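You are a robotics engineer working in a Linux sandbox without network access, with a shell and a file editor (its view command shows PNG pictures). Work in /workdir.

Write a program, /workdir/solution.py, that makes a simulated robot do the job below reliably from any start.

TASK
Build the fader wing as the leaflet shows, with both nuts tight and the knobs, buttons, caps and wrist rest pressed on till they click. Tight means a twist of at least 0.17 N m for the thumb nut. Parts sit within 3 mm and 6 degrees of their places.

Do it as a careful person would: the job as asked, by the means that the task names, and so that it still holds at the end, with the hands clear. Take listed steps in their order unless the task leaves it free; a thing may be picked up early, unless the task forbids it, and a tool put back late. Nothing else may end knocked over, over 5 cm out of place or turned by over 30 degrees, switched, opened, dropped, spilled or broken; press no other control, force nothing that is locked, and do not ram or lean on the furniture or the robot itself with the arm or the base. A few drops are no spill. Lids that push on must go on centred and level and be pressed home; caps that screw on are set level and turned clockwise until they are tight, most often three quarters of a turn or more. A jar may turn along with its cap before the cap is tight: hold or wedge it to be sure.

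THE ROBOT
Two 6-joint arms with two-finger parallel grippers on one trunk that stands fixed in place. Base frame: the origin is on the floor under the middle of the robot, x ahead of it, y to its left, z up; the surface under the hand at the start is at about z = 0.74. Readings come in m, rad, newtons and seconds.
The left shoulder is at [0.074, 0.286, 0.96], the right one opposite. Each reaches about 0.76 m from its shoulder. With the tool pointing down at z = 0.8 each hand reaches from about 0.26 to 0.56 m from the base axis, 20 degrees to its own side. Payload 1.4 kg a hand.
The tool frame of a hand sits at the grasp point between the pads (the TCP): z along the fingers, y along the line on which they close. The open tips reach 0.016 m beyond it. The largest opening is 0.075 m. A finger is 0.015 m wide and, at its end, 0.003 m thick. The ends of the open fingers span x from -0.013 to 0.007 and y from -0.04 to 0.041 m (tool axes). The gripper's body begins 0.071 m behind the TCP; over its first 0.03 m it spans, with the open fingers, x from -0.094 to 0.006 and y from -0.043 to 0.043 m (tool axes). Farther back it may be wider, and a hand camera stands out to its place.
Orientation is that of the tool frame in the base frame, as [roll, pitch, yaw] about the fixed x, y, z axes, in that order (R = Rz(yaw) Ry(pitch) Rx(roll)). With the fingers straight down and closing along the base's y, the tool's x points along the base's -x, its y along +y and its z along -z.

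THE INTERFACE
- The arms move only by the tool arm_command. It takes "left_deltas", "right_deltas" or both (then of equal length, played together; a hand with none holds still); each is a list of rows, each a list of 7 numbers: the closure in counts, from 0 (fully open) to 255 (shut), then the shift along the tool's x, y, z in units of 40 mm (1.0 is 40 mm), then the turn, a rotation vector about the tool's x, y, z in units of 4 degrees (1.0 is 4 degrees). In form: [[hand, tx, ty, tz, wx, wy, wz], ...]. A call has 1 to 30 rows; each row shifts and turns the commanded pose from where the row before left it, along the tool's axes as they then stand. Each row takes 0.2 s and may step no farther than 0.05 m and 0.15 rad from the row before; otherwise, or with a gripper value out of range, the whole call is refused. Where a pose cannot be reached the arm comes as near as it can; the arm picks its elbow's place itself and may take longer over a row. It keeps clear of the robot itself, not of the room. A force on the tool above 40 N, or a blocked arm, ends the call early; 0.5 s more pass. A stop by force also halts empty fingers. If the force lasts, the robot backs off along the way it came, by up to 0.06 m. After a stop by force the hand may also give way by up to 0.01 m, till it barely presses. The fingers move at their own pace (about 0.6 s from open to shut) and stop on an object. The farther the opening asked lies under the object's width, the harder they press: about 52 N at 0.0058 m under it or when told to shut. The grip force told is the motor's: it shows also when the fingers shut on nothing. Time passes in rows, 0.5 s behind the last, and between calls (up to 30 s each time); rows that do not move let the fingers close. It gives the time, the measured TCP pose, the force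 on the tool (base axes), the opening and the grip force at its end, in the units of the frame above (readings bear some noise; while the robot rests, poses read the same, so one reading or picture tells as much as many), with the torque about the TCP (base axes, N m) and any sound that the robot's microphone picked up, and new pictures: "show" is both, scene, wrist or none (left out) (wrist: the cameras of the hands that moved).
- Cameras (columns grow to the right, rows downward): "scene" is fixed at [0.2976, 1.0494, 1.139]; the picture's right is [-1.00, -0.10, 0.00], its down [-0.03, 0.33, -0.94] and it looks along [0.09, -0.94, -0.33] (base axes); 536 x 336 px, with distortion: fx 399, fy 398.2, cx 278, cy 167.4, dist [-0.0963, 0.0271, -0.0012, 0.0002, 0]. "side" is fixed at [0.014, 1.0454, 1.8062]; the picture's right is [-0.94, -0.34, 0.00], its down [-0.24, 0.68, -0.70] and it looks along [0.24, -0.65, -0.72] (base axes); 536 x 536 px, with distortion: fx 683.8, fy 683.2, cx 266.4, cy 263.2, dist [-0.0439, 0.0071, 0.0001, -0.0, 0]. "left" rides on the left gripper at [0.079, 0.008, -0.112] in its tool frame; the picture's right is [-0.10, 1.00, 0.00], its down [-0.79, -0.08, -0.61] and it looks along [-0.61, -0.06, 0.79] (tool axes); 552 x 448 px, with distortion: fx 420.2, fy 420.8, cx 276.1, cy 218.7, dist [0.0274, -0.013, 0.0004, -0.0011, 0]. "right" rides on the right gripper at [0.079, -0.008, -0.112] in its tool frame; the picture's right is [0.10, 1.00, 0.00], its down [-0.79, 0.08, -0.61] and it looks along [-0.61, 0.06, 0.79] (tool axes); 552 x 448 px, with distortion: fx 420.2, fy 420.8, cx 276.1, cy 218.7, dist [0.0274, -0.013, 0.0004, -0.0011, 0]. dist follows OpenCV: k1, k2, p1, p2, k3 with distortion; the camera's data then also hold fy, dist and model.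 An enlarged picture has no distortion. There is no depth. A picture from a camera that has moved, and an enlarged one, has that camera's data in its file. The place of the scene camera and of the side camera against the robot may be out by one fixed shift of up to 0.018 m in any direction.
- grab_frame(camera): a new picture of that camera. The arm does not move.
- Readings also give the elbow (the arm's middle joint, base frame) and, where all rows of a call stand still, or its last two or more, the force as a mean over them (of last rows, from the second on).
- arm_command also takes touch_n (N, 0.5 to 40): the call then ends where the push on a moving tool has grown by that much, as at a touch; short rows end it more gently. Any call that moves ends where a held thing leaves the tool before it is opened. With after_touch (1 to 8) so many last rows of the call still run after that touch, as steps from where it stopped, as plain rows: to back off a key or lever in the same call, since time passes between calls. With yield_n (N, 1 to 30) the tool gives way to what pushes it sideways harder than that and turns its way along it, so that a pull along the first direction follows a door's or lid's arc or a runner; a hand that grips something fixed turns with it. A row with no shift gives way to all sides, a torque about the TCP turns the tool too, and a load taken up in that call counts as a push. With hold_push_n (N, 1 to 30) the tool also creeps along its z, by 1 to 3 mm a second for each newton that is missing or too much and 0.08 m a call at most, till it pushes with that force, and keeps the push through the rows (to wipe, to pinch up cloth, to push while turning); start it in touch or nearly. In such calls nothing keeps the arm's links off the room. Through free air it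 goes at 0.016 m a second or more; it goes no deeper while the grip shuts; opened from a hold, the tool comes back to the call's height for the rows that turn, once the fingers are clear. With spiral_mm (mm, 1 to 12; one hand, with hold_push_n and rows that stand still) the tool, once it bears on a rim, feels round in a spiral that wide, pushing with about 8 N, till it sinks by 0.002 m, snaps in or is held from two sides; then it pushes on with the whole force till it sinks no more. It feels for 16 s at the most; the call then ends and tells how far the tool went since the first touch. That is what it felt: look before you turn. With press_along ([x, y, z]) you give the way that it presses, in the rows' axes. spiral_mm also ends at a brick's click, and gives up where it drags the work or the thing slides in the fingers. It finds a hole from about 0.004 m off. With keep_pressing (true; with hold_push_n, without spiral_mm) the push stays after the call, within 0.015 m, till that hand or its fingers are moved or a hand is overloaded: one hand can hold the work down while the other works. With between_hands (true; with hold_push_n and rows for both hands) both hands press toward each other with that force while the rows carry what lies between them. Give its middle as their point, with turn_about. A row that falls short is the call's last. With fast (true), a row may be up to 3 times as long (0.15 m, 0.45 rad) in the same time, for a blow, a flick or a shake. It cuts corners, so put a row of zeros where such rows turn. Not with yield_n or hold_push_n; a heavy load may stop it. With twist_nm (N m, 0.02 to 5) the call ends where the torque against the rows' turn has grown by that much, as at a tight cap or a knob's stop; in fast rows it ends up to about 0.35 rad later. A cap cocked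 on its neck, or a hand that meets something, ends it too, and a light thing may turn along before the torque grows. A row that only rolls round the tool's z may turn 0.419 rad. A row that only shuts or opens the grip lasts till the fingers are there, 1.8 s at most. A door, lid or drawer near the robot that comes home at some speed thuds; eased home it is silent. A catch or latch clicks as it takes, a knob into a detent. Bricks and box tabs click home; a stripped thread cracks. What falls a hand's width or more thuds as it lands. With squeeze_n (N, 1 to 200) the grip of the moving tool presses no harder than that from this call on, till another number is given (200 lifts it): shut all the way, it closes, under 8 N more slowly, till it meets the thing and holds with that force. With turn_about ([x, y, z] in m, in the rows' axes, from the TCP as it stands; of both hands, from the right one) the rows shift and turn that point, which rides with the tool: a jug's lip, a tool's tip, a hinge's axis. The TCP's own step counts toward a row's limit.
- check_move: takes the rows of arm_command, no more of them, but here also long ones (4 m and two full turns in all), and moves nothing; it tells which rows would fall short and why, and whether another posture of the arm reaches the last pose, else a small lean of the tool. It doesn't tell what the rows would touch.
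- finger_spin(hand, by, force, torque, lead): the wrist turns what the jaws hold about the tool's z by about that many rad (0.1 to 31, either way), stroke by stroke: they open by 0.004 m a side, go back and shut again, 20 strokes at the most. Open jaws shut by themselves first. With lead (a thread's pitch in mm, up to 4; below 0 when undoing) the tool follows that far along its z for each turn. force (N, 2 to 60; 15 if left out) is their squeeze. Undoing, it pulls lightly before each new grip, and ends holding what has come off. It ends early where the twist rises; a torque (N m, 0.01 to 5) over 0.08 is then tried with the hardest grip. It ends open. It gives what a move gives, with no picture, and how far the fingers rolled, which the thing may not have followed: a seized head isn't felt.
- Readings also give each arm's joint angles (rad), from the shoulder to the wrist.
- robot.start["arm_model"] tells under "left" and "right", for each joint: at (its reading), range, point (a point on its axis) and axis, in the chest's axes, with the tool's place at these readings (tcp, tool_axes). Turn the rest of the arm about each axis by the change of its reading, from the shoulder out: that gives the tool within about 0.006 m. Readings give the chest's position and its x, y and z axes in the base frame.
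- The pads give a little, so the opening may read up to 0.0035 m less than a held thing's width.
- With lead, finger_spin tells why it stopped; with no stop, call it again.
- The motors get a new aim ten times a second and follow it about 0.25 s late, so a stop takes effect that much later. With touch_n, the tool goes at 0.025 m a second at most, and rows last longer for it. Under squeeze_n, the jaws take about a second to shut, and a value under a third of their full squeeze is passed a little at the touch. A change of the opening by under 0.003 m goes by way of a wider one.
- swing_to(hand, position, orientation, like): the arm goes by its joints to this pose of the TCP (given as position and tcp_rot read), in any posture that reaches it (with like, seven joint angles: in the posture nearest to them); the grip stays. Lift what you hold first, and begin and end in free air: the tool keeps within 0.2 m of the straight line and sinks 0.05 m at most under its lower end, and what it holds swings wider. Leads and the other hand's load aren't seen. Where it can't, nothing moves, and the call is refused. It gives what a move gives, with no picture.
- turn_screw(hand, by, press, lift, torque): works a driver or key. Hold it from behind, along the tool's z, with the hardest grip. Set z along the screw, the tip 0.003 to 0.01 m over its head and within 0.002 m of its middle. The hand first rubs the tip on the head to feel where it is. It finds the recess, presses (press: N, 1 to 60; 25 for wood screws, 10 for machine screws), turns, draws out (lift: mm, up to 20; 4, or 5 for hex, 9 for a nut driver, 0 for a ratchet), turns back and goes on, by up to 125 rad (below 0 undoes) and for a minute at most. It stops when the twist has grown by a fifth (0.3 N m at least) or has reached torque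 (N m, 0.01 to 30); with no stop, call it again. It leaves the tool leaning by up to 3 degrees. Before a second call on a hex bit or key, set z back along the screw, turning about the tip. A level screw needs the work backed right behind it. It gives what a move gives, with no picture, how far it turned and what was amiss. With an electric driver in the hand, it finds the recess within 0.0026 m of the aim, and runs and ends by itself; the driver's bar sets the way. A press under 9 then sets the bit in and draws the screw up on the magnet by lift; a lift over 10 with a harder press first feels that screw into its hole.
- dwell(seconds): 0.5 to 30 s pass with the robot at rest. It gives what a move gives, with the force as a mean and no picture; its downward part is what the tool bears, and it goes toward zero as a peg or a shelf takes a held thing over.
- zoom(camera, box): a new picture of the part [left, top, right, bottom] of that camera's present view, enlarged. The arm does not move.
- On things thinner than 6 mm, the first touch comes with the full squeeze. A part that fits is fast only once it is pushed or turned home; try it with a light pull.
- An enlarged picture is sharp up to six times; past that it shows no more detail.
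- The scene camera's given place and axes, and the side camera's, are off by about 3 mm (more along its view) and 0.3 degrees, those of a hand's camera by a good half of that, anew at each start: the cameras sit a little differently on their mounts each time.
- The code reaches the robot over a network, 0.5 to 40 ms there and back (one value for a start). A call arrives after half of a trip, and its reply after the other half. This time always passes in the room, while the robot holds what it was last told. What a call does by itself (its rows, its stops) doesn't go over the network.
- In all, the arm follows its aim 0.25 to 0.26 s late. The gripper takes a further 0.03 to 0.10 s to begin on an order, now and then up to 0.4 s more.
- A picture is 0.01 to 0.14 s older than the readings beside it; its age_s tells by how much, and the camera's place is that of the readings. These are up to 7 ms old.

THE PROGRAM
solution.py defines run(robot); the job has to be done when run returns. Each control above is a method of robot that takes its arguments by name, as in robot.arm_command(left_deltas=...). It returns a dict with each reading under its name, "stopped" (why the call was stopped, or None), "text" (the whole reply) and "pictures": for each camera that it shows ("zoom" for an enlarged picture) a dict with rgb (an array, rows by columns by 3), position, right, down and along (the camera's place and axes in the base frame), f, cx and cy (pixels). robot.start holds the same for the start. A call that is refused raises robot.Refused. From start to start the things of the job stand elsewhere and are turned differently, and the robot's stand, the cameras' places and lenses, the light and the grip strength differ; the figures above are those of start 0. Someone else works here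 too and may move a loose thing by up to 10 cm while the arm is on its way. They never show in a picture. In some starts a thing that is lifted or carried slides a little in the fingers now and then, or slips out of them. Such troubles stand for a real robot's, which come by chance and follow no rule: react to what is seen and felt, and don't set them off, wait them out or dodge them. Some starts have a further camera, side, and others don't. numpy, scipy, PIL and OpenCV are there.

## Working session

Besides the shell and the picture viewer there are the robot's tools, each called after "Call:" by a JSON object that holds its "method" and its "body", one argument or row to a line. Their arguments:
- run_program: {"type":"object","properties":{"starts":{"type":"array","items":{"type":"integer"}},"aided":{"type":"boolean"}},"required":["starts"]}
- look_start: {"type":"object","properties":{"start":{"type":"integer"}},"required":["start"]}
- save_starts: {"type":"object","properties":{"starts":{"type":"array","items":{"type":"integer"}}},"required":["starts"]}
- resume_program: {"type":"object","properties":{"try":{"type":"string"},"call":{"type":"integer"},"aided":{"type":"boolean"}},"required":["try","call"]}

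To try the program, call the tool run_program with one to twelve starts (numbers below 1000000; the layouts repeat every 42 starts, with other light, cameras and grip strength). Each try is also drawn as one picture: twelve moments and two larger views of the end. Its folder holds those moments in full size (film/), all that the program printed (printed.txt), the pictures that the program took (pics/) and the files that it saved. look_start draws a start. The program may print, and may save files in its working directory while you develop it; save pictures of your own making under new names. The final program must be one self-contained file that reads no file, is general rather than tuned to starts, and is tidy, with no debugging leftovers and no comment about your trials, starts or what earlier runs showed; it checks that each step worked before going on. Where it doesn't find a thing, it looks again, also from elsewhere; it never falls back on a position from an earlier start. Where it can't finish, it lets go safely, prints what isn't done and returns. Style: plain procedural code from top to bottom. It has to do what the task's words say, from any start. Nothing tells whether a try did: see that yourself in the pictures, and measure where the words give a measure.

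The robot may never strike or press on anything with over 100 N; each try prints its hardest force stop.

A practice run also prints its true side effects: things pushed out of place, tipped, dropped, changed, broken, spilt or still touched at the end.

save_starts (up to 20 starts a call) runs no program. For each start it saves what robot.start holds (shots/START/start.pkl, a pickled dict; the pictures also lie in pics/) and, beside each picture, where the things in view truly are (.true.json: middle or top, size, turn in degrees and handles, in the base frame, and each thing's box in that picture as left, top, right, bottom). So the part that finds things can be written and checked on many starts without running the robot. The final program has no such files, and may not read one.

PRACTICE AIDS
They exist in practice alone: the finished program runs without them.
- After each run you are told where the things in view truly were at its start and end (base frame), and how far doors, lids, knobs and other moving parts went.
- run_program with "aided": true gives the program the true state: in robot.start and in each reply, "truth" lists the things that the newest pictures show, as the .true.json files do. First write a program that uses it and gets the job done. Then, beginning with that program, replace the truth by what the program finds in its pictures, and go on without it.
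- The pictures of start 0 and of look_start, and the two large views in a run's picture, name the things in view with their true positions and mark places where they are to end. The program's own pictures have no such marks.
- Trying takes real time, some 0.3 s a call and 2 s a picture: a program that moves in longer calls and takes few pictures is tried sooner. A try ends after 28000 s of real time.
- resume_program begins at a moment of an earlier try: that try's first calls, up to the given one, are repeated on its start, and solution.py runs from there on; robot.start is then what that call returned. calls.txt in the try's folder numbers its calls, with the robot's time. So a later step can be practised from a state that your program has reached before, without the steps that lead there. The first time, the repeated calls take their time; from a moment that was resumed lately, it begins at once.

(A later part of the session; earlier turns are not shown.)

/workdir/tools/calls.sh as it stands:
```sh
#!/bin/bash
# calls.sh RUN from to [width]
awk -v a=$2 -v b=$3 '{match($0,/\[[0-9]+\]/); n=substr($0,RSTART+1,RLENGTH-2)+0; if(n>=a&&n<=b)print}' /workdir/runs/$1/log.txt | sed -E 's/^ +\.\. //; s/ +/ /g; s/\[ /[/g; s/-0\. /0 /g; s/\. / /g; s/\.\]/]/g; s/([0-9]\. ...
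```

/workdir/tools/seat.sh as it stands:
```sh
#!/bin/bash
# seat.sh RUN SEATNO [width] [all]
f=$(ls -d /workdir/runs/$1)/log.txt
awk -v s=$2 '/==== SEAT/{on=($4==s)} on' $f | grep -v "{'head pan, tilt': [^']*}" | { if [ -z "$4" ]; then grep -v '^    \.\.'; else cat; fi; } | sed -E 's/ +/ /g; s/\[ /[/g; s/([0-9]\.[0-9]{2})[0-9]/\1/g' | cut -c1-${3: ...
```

```bash
cd /workdir && tools/calls.sh 027_start59 375 403 230; cat dev/show.py
```

```text
[375] grip 1.41 opening 38.00 width 19.80 20.00
[378] renewed [-5.1 6.8 -2.7 -4 -5.5 -11.9]
[379] held 0.78 [0.1 -0.3 0 11.8 -7.3 -2.6] width 19.80
[380] line_up [1.6 0.9 -1.6 0.9] [3.3 3.5]
[381] nudge [0 4.2 0 -5 -5.4 0 ] [-0.4 6.3 -1.7 -0.4 5.1 -1.4] [1.6 1.3 1.6 1.5 2.5 1.9]
[381] line_up [1.2 2 -0.2 -0.1] [7.9 -1.2]
[382] nudge [0 0 0 -2.8 -11 0 ] [-4.1 0.7 -1.6 0.5 -1.1 0 ] [1.6 1.7 1.6 1.8 2.8 1.9]
[382] line_up [1.1 3.2 -0.2 4.1] [6.9 -0.8]
[383] nudge [0 0 0 -0.9 -14 0 ] [0.5 -0.2 0.4 -5.5 3.1 0 ] [1.6 1.7 1.6 1.5 3 1.9]
[383] line_up [-0.1 3.7 -0.3 3.5] [10.4 4.2]
[383] line_up [-0.1 3.7 -0.6 3.5] [10.4 4.2]
[384] nudge [0 0 0 3.9 -14 -3.4] [0.7 -1.3 1.5 0.9 -0.6 -0.1] [1.6 1.7 1.6 2.4 2.5 2.2]
[384] line_up [0.4 3.3 -0.7 2.7] [9.7 3.2]
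[385] nudge [0 0 0 1.4 -14 -2.6] [3.6 -0.5 0.2 -0.3 4.8 -0.6] [1.6 1.7 1.6 2.5 2.8 2.4]
[385] line_up [0.3 3 -1 -1.5] [14.5 3.4]
[386] nudge [0 0 0 1 -14 0] [-1.9 1.4 -1.6 2 5.3 -0.5] [1.6 1.7 1.6 2.4 3 2.4]
[386] line_up [0.7 4.6 -1.1 0 ] [19.6 1.1]
[387] dipped 0 [0.2 -4.6 19.7 -22 8.7 0.6]
[388] wiggled [1.4 -1.2 19.5 -6.5 5.1 2.5] 
[389] wiggled [1.5 -1.3 18.8 1.8 2 -3.4] 
[390] wiggled [0.1 -0.6 18.3 1.3 5.3 -5 ] 
[391] !! arm_command {'the left tool went since the first touch': [-0.005, -0.008, -0.005]}
[392] renewed [2 -16.7 -13.3 -3.6 16.3 3.3]
[392] felt [-0.3 -1.1 17.2 -24 5.4 -38.9] 
[395] held 0.76 [-0.4 0.2 -0.2 -15.3 -26.4 1.5] width 19.80
[396] line_up [-0.7 5 -3.6 3 ] [19.6 12 ]
[397] nudge [0 7.4 0 6.9 -14 0 ] [-0.6 7.5 0.2 2.9 -0.1 -0.8] [1.6 1.4 1.6 2.4 2.5 1.9]
[397] line_up [0.2 5.1 -1.2 2.8] [18.7 1.6]
[398] nudge [0 0 0 3.9 -14 0 ] [-0.8 1 -1.4 3.9 1.6 0.1] [1.6 1.7 1.6 2.4 2.8 1.9]
[398] line_up [0.9 5.6 -1.3 3.7] [20 -1.9]
[399] nudge [0 0 0 1.8 -14 0 ] [-0.2 -0.1 -0.7 -0.2 0.8 -0.9] [1.6 1.7 1.6 2.6 3 1.9]
[399] line_up [0.6 5.9 -1.6 3 ] [20.9 -1 ]
[399] line_up [0.6 5.9 -1.9 3 ] [20.9 -1 ]
[400] nudge [0 0.9 0 2.8 -14 0 ] [5.5 0.1 0.3 -1.5 8 1.4] [1.6 1.5 1.6 2.4 2.5 1.9]
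[400] line_up [0.3 5.5 -2.2 -1.1] [28.9 -0.5]
[401] nudge [0 2.1 0 3.1 -14 0 ] [-3.8 0.3 -0.4 0.5 -1.1 0 ] [1.6 1.6 1.6 2.6 2.8 1.9]
[401] line_up [0.6 6.6 -2.1 2.7] [27.7 -0.7]
[402] nudge [0 1 0 3.7 -14 0 ] [-1.3 -1.7 2 0.3 4.8 -1.7] [1.6 1.7 1.6 2.9 3 1.9]
[402] line_up [1.4 7.9 -2.5 2.4] [32.4 -1.8]
[402] not lined up
[403] held 0.80 [0.1 0 -0.1 -0.7 -0.6 -0.7] width 19.80
[403] aside 0.07 [371.6 488.4 749 ] tilt 0
# show.py RUN cols scale n1 n2 ...   draws views (by call number) with fits
exec(open('/workdir/dev/off.py').read())
def shape_of(e):
    if e['name']=='assembly': return assembly_shape({'fitted':e['fitted']})
    if e['name'].startswith('stem'): return STEMS[e['name'].split()[1]]
    return KINDS[e['name']]['shape']
def shown(run,ns,sc,plain=False):
    R=records(run); out=[]; V=[e for e in R if e['kind']=='view']
    for n in ns:
        near=min(abs(e['n']-n) for e in V)
        for e in [e for e in V if abs(e['n']-n)==near][:1]:
            v=load_view(run,e); items=[]; txt=run.split('start')[1]+' '+e['tag']
            for f in R:
                if f['kind'] in('fit','part') and f['view']==e['n']:
                    T=f['pose'] if 'camera' not in f else v['camera']@inv(f['camera'])@f['pose']
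                    items.append((shape_of(f),T)); txt+=' %.2f'%f['score']
            out.append(draw(v,[] if plain else items,sc,txt))
    return out
if __name__=='__main__':
    cols,sc=int(sys.argv[1]),float(sys.argv[2]); ims=[]
    for a in sys.argv[3:]:
        run,ns=a.split(':')[:2]; run=run.replace('_','_start'); ims+=shown(run,[int(n) for n in ns.split(',')],sc,a.endswith(':p'))
    mont(ims,cols)
```

```bash
cd /workdir && cat src/c_arm.py
```

```text
# ---------------------------------------------------------------- the arms

SHOULDER, UPPER_ARM, FOREARM, WRIST = 0.02, 0.264, np.hypot(0.245, 0.06), 0.0739
FOREARM_BEND = np.arctan2(0.06, 0.245)
WRIST_TO_TCP = np.array([0.044, 0.0, 0.1663])
PAD = np.array([0.0, 0.0, 0.011])                            # where the fingertips hold a thing, from the TCP
JOINT_LOW = np.array([-2.5, -1.45, 0.42, -1.49, -1.48, -2.02])
JOINT_HIGH = np.array([2.5, 2.0, 2.9, 1.49, 1.48, 2.02])
LINK_WEIGHTS = 9.81 * np.array([0.0, 1.3, 1.0, 0.45, 0.4, 0.7])
STIFFNESS = np.array([80.0, 80.0, 80.0, 10.0, 10.0, 10.0])   # N m per rad that a motor trails its aim
FLEX = np.array([0.0, 1.7, 1.5, 11.0, 6.0, 0.0]) * 1e-3      # rad per N m that the readings miss
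PLAY = np.array([2.5, 0.9, 0.9, 1.3, 1.3, 0.8]) * 1e-3       # rad that a pulling motor runs ahead of its joint
FRICTION = np.array([5.5, 10.5, 10, 11, 13, 10]) * 1e-3      # rad of lead that keeps an unloaded joint moving
DROOP = np.array([0.0, 0.35, 0.6, 0.0, 0.0, 0.0]) * 1e-3     # rad per N m that a joint rests below its aim


def chain(joints):
    """Points on the joint axes, these axes and the tool's pose, from the arm's foot."""
    swing = turn(Z * joints[0])
    pitches = np.cumsum(joints[1:4]) - [0, FOREARM_BEND, 0]
    links = np.c_[np.sin(pitches), np.zeros(3), np.cos(pitches)] * [[UPPER_ARM], [FOREARM], [WRIST]]
    points = np.cumsum([0 * X, SHOULDER * X, *links, 0 * X], axis=0) @ swing.T
    wrist = swing @ turn(Y * pitches[2])
    axes = wrist @ turn(X * joints[4]) @ turn(Z * joints[5])
    return (points, np.array([Z, *[swing[:, 1]] * 3, wrist[:, 0], axes[:, 2]]),
            pose(axes, points[5] + axes @ WRIST_TO_TCP))


def solve_chain(tool):
    """The joint angles that give a tool pose, from the arm's foot, with the elbow up."""
    wrist = tool[:3, 3] - tool[:3, :3] @ WRIST_TO_TCP
    swing = heading(wrist)
    axes = turn(-Z * swing) @ tool[:3, :3]
    pitch = np.arctan2(axes[0, 2], axes[2, 2]) % (2 * np.pi)
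    out, up = norm(wrist[:2]) - SHOULDER - WRIST * np.sin(pitch), wrist[2] - WRIST * np.cos(pitch)
    elbow = np.arccos(np.clip((out ** 2 + up ** 2 - UPPER_ARM ** 2 - FOREARM ** 2) / (2 * UPPER_ARM * FOREARM), -1, 1))
    lean = np.arctan2(out, up) - np.arctan2(FOREARM * np.sin(elbow), UPPER_ARM + FOREARM * np.cos(elbow))
    return np.array([swing, lean, elbow + FOREARM_BEND, pitch - lean - elbow - FOREARM_BEND,
                     -np.arcsin(np.clip(axes[1, 2], -1, 1)), np.arctan2(axes[1, 0], axes[1, 1])])


def burden(joints):
    """The torque of the arm's own weight on each joint."""
    points, axes, tool = chain(joints)
    middles = np.vstack([(points[:4] + points[1:5]) / 2, points[5] + [[0, 0, 0.02], [0.015, 0, 0.08]] @ tool[:3, :3].T])
    levers = ((middles[None] - points[:, None]) * np.cross(-Z, axes)[:, None]).sum(2)
    return np.triu(levers) @ LINK_WEIGHTS


def read_pose(reply, side):
    return pose(Rotation.from_euler("xyz", reply[side + "_tcp_rot"]).as_matrix(), reply[side + "_position"])


def camera_pose(picture):
    axes = Rotation.from_matrix(np.c_[picture["right"], picture["down"], picture["along"]])
    return pose(axes.as_matrix(), picture["position"])


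def new_arm(robot, side):
    start = robot.start
    mount = inv(read_pose(start, side)) @ camera_pose(start["pictures"][side])
    foot = np.add(start["chest position"], np.multiply(start["arm_model"][side]["point"][0], [1, 1, 0]))
    arm = {"robot": robot, "side": side, "foot": foot, "lens": start["pictures"][side], "read_mount": mount,
           "mount": mount, "base": pose(position=foot), "fitted_base": pose(position=foot),
           "offsets": np.zeros(6), "sightings": [], "tcp_seen": np.zeros((0, 3)), "load": 0.0,
           "sticking": np.full((2, 6), 1.55), "closure": 0, "heard": "", "parked": False, "shunned": []}
    take_reply(arm, start)
    arm["aim"] = arm["joints"]
    return arm


def take_reply(arm, reply):
    side = arm["side"]
    arm["joints"] = solve_chain(shifted(read_pose(reply, side), -arm["foot"]))
    arm["width"] = reply[side + "_gripper_width"]
    arm["heard"] += str(reply.get("heard", ""))
    arm["reply"] = reply
    set_load(arm, arm["load"])


def set_load(arm, newtons):
    """Reckons the joints' friction, droop and bending with a weight in the hand."""
    arm["load"], torques = newtons, burden(arm["joints"])
    carried = newtons * joint_rates(arm, true_pose(arm, arm["joints"])[:3, 3])[:, 2]
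    arm["friction"] = FRICTION + 1.15e-3 * np.abs(torques - carried)
    arm["droop"] = carried / STIFFNESS - DROOP * torques
    arm["bend"] = -FLEX * carried


def lost_motion(arm):
    """How far the joints lag behind their readings by gear play and under a load."""
    return PLAY * np.tanh(2.5 * (arm["aim"] - arm["joints"] - arm["droop"]) / arm["friction"]) - arm["bend"]


def true_pose(arm, joints):
    return arm["base"] @ chain(joints + arm["offsets"] + FLEX * burden(joints))[2]


def tool_pose(arm):
    """Where the tool truly is."""
    return true_pose(arm, arm["joints"] - lost_motion(arm))


def joints_for(arm, tool):
    joints = solve_chain(inv(arm["base"]) @ tool) - arm["offsets"]
    return joints - FLEX * burden(joints)


def reach_margin(arm, tool):
    joints = joints_for(arm, tool)
    return min((joints - JOINT_LOW).min(), (JOINT_HIGH - joints).min())


def rows_through(arm, poses):
    steps = [inv(first) @ second for first, second in zip([chain(arm["aim"])[2], *poses], poses)]
    return [[arm["closure"], *np.r_[step[:3, 3] / 0.04, turn_vector(step[:3, :3]) / (4 * DEGREE)].round(9).tolist()]
            for step in steps]


def send(arm, aims, **options):
    """Aims the motors at these joint angles in turn. Tells whether the call ran to its end."""
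    aims = np.clip(aims, JOINT_LOW - 0.035, JOINT_HIGH + 0.035)
    corners = [chain(aim)[2] for aim in [arm["aim"], *aims]]
    rows = rows_through(arm, [tool for pair in zip(corners, corners[1:]) for tool in straight(*pair, 0.048, 0.145)])
    arm["aim"] = aims[-1]
    before = arm["joints"]  #dev
    for first in range(0, len(rows), 30):
        reply = arm["robot"].arm_command(**{arm["side"] + "_deltas": rows[first:first + 30]}, **options)
        take_reply(arm, reply)
        if reply["stopped"] or "out of reach" in reply["text"]:
            arm["aim"] = arm["joints"]
            renew_aim(arm, arm["joints"])
            return False
    keep("send", side=arm["side"], aims=aims, before=before, after=arm["joints"], reply={k: v for k, v in reply.items() if k.startswith(arm["side"] + "_")})  #dev
    return True


def renew_aim(arm, aim):
    """Tells the motors their aim outright: the steps from aim to aim drift, and a stop of either arm cancels them."""
    aim = np.clip(aim, JOINT_LOW - 0.035, JOINT_HIGH + 0.035)
    side, tool = arm["side"], shifted(chain(aim)[2], arm["foot"])
    with contextlib.suppress(arm["robot"].Refused):
        take_reply(arm, arm["robot"].swing_to(hand=side, position=tool[:3, 3].tolist(),
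                                              orientation=Rotation.from_matrix(tool[:3, :3]).as_euler("xyz").tolist(),
                                              like=list(arm["reply"][side + "_joint angles"])))
        arm["aim"] = aim
        note("renewed", (aim - arm["joints"]) * 1000, level=2)


def trunk_room(arm, tool, opening):
    """How far the hand is from the stand of the trunk, by the readings, which is how the robot keeps clear of it."""
    hand = hand_at(shifted(chain(joints_for(arm, tool))[2], arm["foot"]), opening)
    return hand[(hand[:, 2] < 0.865) & (np.abs(hand[:, 1]) < 0.45), 0].min(initial=1) - 0.163


def present(arm):
    return arm["joints"] - lost_motion(arm)


def at_ease(arm):
    """The aim at which no motor pulls on its joint."""
    return arm["joints"] + arm["droop"]


def drive(arm, goals, **options):
    """Takes the joints through the goals, each led by as much as its friction needs."""
    last, ways, aims = present(arm), np.zeros(6), []
    for goal in goals:
        moving = np.abs(goal - last) > 0.001
        ways, last = np.where(moving, np.sign(goal - last), ways), np.where(moving, goal, last)
        aims.append(last - arm["bend"] + arm["droop"] + ways * arm["friction"])
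    return send(arm, aims + aims[-1:] * 2, **options)


def glide(arm, *goals, step=0.008):
    """Moves the tool on straight lines through the goals."""
    legs = zip([tool_pose(arm), *goals], goals)
    return drive(arm, [joints_for(arm, tool) for leg in legs for tool in straight(*leg, step, 0.06)])


def joint_rates(arm, point):
    """For each joint, how a point that rides on the tool shifts and turns with it."""
    points, axes, _ = chain(arm["joints"] + arm["offsets"])
    return np.c_[np.cross(axes, point - carry(arm["base"], points)), axes]


def nudge(arm, change):
    """Moves joints by less than they jump when they break loose, with a short tug. Learns how hard each sticks."""
    before, ways, ease = present(arm), np.sign(change), at_ease(arm)
    cells = (ways > 0).astype(int), np.arange(6)
    send(arm, [ease + ways * arm["sticking"][cells] * arm["friction"] + 1.6 * change, ease, ease])
    short = ways * (change + before - present(arm)) / arm["friction"]
    arm["sticking"][cells] = np.clip(arm["sticking"][cells] + np.clip(short, -0.3, 0.3), 1, [3, 1.9, 3, 3, 3, 3])
    note("nudge", change * 1000, (present(arm) - before) * 1000, arm["sticking"][cells], level=2)


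def line_up(arm, held, goal, tolerance, gap=0.0):
    """Nudges a frame that rides on the tool till a dip of the shoulder by the gap would bring it to the goal.

    The tolerances are sideways, in height and in yaw. Gives the distance that is left.
    """
    sticking, misses = arm["sticking"].copy(), []
    while True:
        now = tool_pose(arm) @ held
        shift, vector = difference(now, goal)
        rates = joint_rates(arm, now[:3, 3])[:, [0, 1, 2, 5]]
        along_arc = np.eye(4) - np.outer([0, 0, 1, 0], rates[1] * [1, 1, 0, 0] / rates[1, 2])
        miss, rates = np.r_[shift, vector[2]] @ along_arc + [0, 0, gap, 0], rates @ along_arc
        note("line_up", miss * 1000, vector[:2] * 1000, level=2)
        misses.append(norm(miss[:3]))
        wrong = np.array([norm(miss[:2]), abs(miss[2]), abs(miss[3])]) > tolerance
        if not wrong.any():
            return misses[-1]
        if len(misses) > 10 or (len(misses) > 3 and min(misses[-3:]) > max(0.002, 0.75 * misses[-4])):
            arm["sticking"] = sticking
            return misses[-1]
        joints, rows = ([1, 3, 4, 5], [0, 1, 2, 3]) if wrong[1] else ([3, 4, 5], [0, 1, 3])
        change = np.zeros(6)
        change[joints] = np.linalg.lstsq(rates[joints][:, rows].T, miss[rows], rcond=0.02)[0]
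        nudge(arm, np.clip(change, -0.014, 0.014) * (np.abs(change) > [0, 0, 0, 0.0006, 0.0008, tolerance[2] / 2]))


def dip(arm, depth):
    """Lowers the hand by the shoulder alone, which keeps the other joints where they were nudged."""
    shoulder = np.eye(6)[1]
    lead = depth / -joint_rates(arm, tool_pose(arm)[:3, 3])[1, 2]
    send(arm, [at_ease(arm) + shoulder * (1.3 * arm["friction"] + lead * share) for share in (0.3, 0.6, 1, 1)])


def height_over(arm, tool):
    return (tool_pose(arm) - tool)[2, 3]


def press(arm, goal, force, sway=1.0, rows=7, pull=0 * X):
    """Presses the tool down toward a pose beneath it. A sway of 1 just shakes the wrist free of its friction."""
    goal = shifted(goal, Z * height_over(arm, goal))
    aim = joints_for(arm, goal) - arm["bend"] + arm["droop"] + arm["friction"] * [0, 1, 0, 0, 0, 0]
    aim += joint_rates(arm, carry(goal, PAD))[:, :3] @ (pull - force * Z) / STIFFNESS
    waves = np.sin(np.arange(rows)[:, None] * [1.05, 1.57, 1.57, 0.85, 1.25, 1.05] + [1.57, 0, 3.14, 0, 4.71, 0.5])
    return send(arm, [(arm["aim"] + aim) / 2, *(aim + waves * arm["friction"] * [1, 0.3, 0.3, sway, sway, sway]), aim])


def feel_round(arm):
    """Lets the tool seek an opening beneath it, in a spiral."""
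    send(arm, [arm["aim"]] * 4, hold_push_n=5, spiral_mm=7, press_along=(-tool_pose(arm)[2, :3]).tolist())
    renew_aim(arm, at_ease(arm))


def closure_for(width):
    return int(np.clip(255 * (1 - width / 0.075), 0, 255))


def set_opening(arm, width):
    arm["closure"] = closure_for(width)
    send(arm, [at_ease(arm)] * 3, squeeze_n=200)
```

```bash
cd /workdir && python3 dev/show.py 3 1.0 027_59:368,369,379,395,422 027_58:470 && echo ok
```

```text
ok
```

View /workdir/view/a.png

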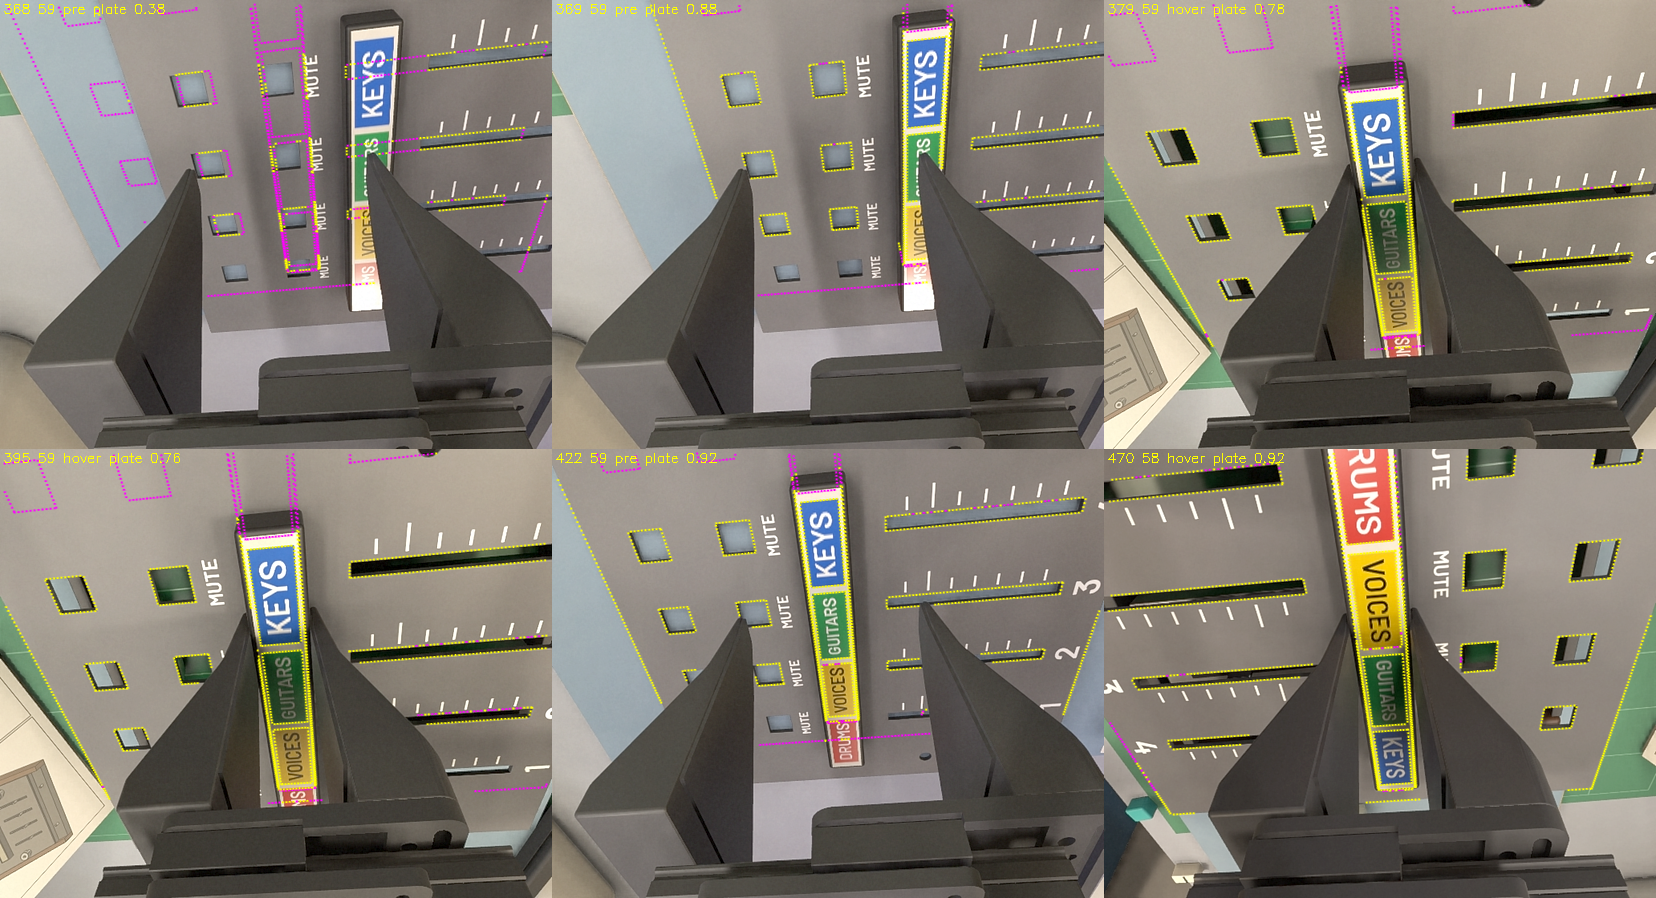

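```bash
cd /workdir && tools/seat.sh 027_start93 18 170 | head -50; echo; tools/seat.sh 027_start86 19 150 | head -120
```

```text
[1257] ==== SEAT 18 cap t 2285.60 cpu 132.56 wall 3632.18 MB 227
[1257] MOVE cap right board_goals 4.93 [629.9 -0.1 740. ] z [0.6 0.5 -0.6]
[1263] locate cap 1.01 [0.7 -0.5 0.7 0.1 -0.3 -0.1] tilt 0 1
[1263] sag 4.00
[1271] grip 2.44 opening 44.11 width 0.00 24.00
[1273] MOVE cap right board_goals 6.35 [630.6 -0.6 744.7] z [0.4 0.7 -0.6]
[1276] locate cap 0.44 [4.2 -5. -0.5 0.1 -0. -283.9] tilt 0 3
[1277] locate cap 0.64 [4.1 -5.3 -0.5 0. -0. -289.1] tilt 0 3
[1280] survey right [579.8 -24.4 749. ] 4005
[1287] survey left [610.1 55.5 749. ] 3603
[1293] survey right [639.4 -144.6 749. ] 3456
[1294] fit cap 0.91 1.00 [640.2 3.4 755.9] tilt 0
[1294] no move
[1297] survey right [609.9 -14.5 749. ] 4550
[1298] fit cap 1.19 1.00 [643.3 7.9 747.1] tilt 0
[1298] no move
[1301] survey right [579.8 -24.4 749. ] 4005
[1307] survey left [590.1 55.6 749. ] 3593
[1313] survey right [609.3 -174.5 749. ] 3386
[1314] fit cap 1.16 1.00 [646.1 10.4 747.1] tilt 0
[1314] no move
[1317] survey right [609.9 -14.5 749. ] 4550
[1318] fit cap 1.20 1.00 [644.3 8.1 747.1] tilt 0
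[1318] no move
[1321] survey right [579.8 -24.4 749. ] 4005
[1322] fit cap 1.19 1.00 [644.5 8.6 747.1] tilt 0
[1322] no move
[1325] survey right [609.9 -14.5 749. ] 4550
[1326] fit cap 1.20 1.00 [644.4 8.2 747.1] tilt 0
[1326] no move
[1326] FAILED cap

[1435] ==== SEAT 19 wrist rest t 2701.20 cpu 199.70 wall 3978.56 MB 227
[1435] MOVE wrist rest left seat_goals 0.38 [287.6 455.2 749.1] z [-0. -0. -1.]
[1438] locate wrist rest 1.05 [1.7 1.5 0.6 0.1 -0. 2. ] tilt 0 1
[1438] sag -0.59
[1442] grip 1.21 opening 44.00 width 25.10 26.00
[1447] chassis 0.78 [0.8 0.8 1.6 0.4 0.7 2.2]
[1448] held 0.98 [-0.3 -0.1 -0.2 4. -1.3 0.4] width 25.10
[1457] chassis 0.69 [-0. -0.8 -0.5 1.5 1. 5.7]
[1463] dipped 0 [1.5 -1.4 7.6 -4.4 1.7 -3.8]
[1464] wiggled [1.7 -1.3 7.7 -4.9 -0.4 -1.5] 
[1465] wiggled [2. -1.2 8. -4.7 -0.3 -1.2] 
[1466] wiggled [2. -1.2 8. -4.1 -0.3 3.6] 
[1467] felt [1.7 -1.3 7.9 -4.5 1.6 3.4] 
[1470] chassis 0.74 [-0.9 0.9 -0. 1.1 0.6 -0.9]
[1471] held 0.99 [0.1 -0. -0.2 2.4 8.4 1.8] width 25.10
[1474] chassis 0.71 [1.1 -0.8 -0.3 1.3 0.8 2.2]
[1485] dipped 1 [0.6 -1.9 7.9 -2.8 -4.4 -2.1]
[1486] wiggled [1.4 -1. 7.9 -5.4 -3.1 2.6] 
[1487] wiggled [0.7 -2.1 7.9 -5.3 -3.1 -1.8] 
[1488] wiggled [0.9 -2. 8. -3.6 -5.1 3.8] 
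[1489] felt [0.3 -2.3 7.8 -4.7 -2.4 2.3] 
[1492] chassis 0.67 [-0.7 0.4 -0.2 1.1 0.6 -0.6]
[1493] held 0.99 [0.1 0. -0.1 -0.3 5.1 0.5] width 25.10
[1497] chassis 0.71 [-0.5 -1.7 0.5 0.9 0.6 -2.9]
[1508] dipped 2 [2.9 1. 7.5 -1.3 1.3 2.2]
[1509] wiggled [2. -0. 7.4 -2. -1.1 4.5] 
[1510] wiggled [2. -0.1 7.3 -1.9 -1.1 3.3] 
[1511] wiggled [1.8 -1. 7.4 -1.7 -3.4 -1.6] 
[1512] felt [1.3 -0.8 7.4 -1.5 -1. 2.1] 
[1515] chassis 0.75 [-0.7 1.8 0.5 0.7 0.4 -1.1]
[1516] held 0.92 [-0.2 0. -0.3 2.9 3.9 1.6] width 25.10
[1524] chassis 0.72 [1.3 -0.4 -0.1 0.5 0.4 3.2]
[1535] dipped 3 [0.2 -2.3 6.9 20. -19.8 -3.8]
[1536] wiggled [0.4 -2.3 7. 14.6 -15.4 -5.2] 
[1537] wiggled [0.4 -2. 7. 12.8 -13.5 -5.4] 
[1538] wiggled [0.4 -2. 7.1 13.1 -11. -5.5] 
[1539] felt [0.1 -1.9 7. 13.4 -8.5 -4.6] 
[1542] chassis 0.70 [-0.5 1.1 -0. 0.5 0.3 -0.1]
[1543] held 0.98 [-0. -0. 0.2 -5.7 -13.6 -1.8] width 25.10
[1546] chassis 0.73 [-0.1 -2.1 -0.2 0.7 0.4 -2.3]
[1551] dipped 4 [1.5 -1.3 7.1 13.1 -18.1 0.6]
[1552] wiggled [1.7 -1. 7.3 10.2 -13.3 2.3] 
[1553] wiggled [1.4 -1.3 7.4 10.2 -14.7 -1.7] 
[1554] wiggled [-2.5 -2.9 5.5 0.5 6.2 -0.9] 
[1555] felt [-2.4 -2.6 4.8 1.1 8.9 -0. ] 
[1558] held 0.99 [0. 0. 0. -1. -2.2 -0. ] width 25.10
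[1558] aside 0.06 [388.4 444.7 749.1] tilt 0
[1562] held 0.99 [-0.1 0. 0.2 -4.2 -2. -0.5] width 25.10
[1569] chassis again 0.89 [-0.1 -0.1 -0.2 -1.3 -2.5 0.2]
[1569] MOVE wrist rest left seat_goals 0.40 [388.4 444.7 749.1] z [-0. 0. -1.]
[1572] locate wrist rest 1.05 [1.6 -1.5 0.3 0. -0. -7.1] tilt 0 1
[1572] sag -0.25
[1577] grip 1.14 opening 44.00 width 25.10 26.00
[1582] chassis 0.61 [0.9 1. 0.5 0.7 0.5 3.2]
[1583] held 0.99 [-0.2 0. 0.1 -2.6 -4.7 3.4] width 25.10
[1586] chassis 0.69 [-0.2 0. 0.9 -0.3 0.2 -1.7]
[1591] dipped 0 [1.4 -1.9 7.6 3.6 3.5 -5.3]
[1592] wiggled [2.1 -1.1 7.6 0.8 3.3 -1.1] 
[1593] wiggled [2.1 -1. 7.6 1.8 3.3 -1.1] 
[1594] wiggled [2. -1.4 7.5 1.6 1.3 1.7] 
[1595] felt [1.5 -1.9 7.4 0.7 3.1 -0.2] 
[1598] chassis 0.80 [-0.6 0.5 -0.4 1.1 0.6 -2.3]
[1599] held 0.99 [-0.2 0.1 -0.3 5.1 5.7 2.2] width 25.10
[1602] chassis 0.70 [0.9 -0.7 0.1 1.5 1. 3.7]
[1613] dipped 1 [0.5 -1.3 7.5 6.5 -6.8 -3.5]
[1614] wiggled [0.9 -1. 7.5 4.4 -6.6 -1.6] 
[1615] wiggled [1.2 -0.7 7.5 4.4 -5.4 1.1] 
[1616] wiggled [0.9 -0.9 7.5 4.5 -4.3 -1.5] 
[1617] felt [0.1 -1.8 7.4 3.7 -2.2 -5.2] 
[1620] chassis 0.76 [-0.9 1.4 0.2 0.9 0.6 -1.2]
[1621] held 0.99 [-0.1 -0.1 0. -1.2 -0.1 -1.6] width 25.10
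[1623] chassis 0.72 [0.7 -0.2 0.9 1. 0.7 -2. ]
[1634] dipped 2 [1.1 -0.8 6.7 14.7 -2. -4.2]
[1635] wiggled [1. -1.3 6.6 11.9 -1.6 -3.4] 
[1636] wiggled [1.1 -1.2 6.6 11.9 -1.6 -3.5] 
[1637] wiggled [1.5 -0.4 6.7 11.6 -0.4 3.5] 
[1638] felt [1.1 -0.8 6.5 11.6 0.5 0.9] 
[1641] chassis 0.79 [-0.7 0.1 -0.6 0.9 0.5 0.3]
[1642] held 0.99 [-0.2 0. -0. -0.5 -7.3 -0.2] width 25.10
[1654] chassis 0.70 [-0. -1.3 -0.8 1.1 0.5 -0.5]
[1665] dipped 3 [1.8 -2.2 8.3 22.3 1.9 -3.4]
[1666] wiggled [1.9 -2. 8. 18. 4. 0.2] 
[1667] wiggled [1.9 -2. 8.1 17.9 1.9 0.2] 
[1668] wiggled [1.7 -2.3 8.1 18.1 1.7 -3.8] 
[1669] felt [1.7 -1.9 8. 17.8 3.4 -1.8] 
[1672] chassis 0.78 [-0.6 1.2 0.6 0.7 0.6 1. ]
[1673] held 0.97 [-0.3 0. -0. -1.2 -11.5 -0.1] width 25.10
[1676] chassis 0.69 [0.7 -1. 0.2 1.1 0.6 1.2]
[1680] dipped 4 [1.7 -1.3 7.6 15.3 1.7 -0.1]
[1681] wiggled [1.6 -1.7 7.4 11.9 2.3 -1.3] 
[1682] wiggled [2. -1.4 7.4 11.8 1.4 2.2] 
[1683] wiggled [1.9 -2. 7.4 11.7 -1.5 1.7] 
[1684] felt [1.8 -1.9 7.3 11.6 -0.6 1.8] 
[1687] held 0.99 [-0. 0. 0.2 -4.4 -11. -0.8] width 25.10
[1687] aside 0.07 [386.4 444.7 749.1] tilt 0
[1691] held 0.99 [-0.1 0. 0.3 -6.2 -3.9 -0.9] width 25.10
[1707] chassis again 0.88 [0. -0.9 -0. -0.4 -5.6 -1.3]
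[1707] MOVE wrist rest left seat_goals 0.40 [386.4 444.7 749.1] z [-0. 0. -1.]
[1710] locate wrist rest 1.05 [0.8 -1.5 0.2 -0. -0. -3.9] tilt 0 1
[1710] sag -0.24
[1714] grip 1.27 opening 44.00 width 25.10 26.00
[1719] chassis 0.61 [0.4 -0.1 0.8 0.4 0.5 2.4]
[1720] held 0.98 [-0.5 0.2 0.3 -5.6 -16.9 4.5] width 25.10
[1732] chassis 0.63 [-0.2 0.9 1.7 -0.3 0.2 -1.1]
[1735] dipped 0 [0.1 0.8 3.8 14.4 13.4 1.5]
[1736] wiggled [0.6 -1. 3. 8.2 8. -0.1] 
[1737] wiggled [0. -1.5 1.4 3.5 7.8 -6.8] 
[1738] wiggled [-0.1 -1.5 -0.4 -0.7 5.6 -6.7] 
[1739] pressed 6 [-0.4 -2. -3.6 1.6 8.4 -7.2] 
[1740] !! arm_command {'heard': 'snap'}
[1740] pressed 13 [0.2 0. -5.5 -1.5 9.3 1.7] snap
[1746] chassis 0.80 [-1. 0.6 0.8 0.5 -0. -3.8]
[1746] inspect 0.98 [0.2 0. 0.6 5.6 7.4 0.7]
[1746] off [0. 0. 0.] True
```

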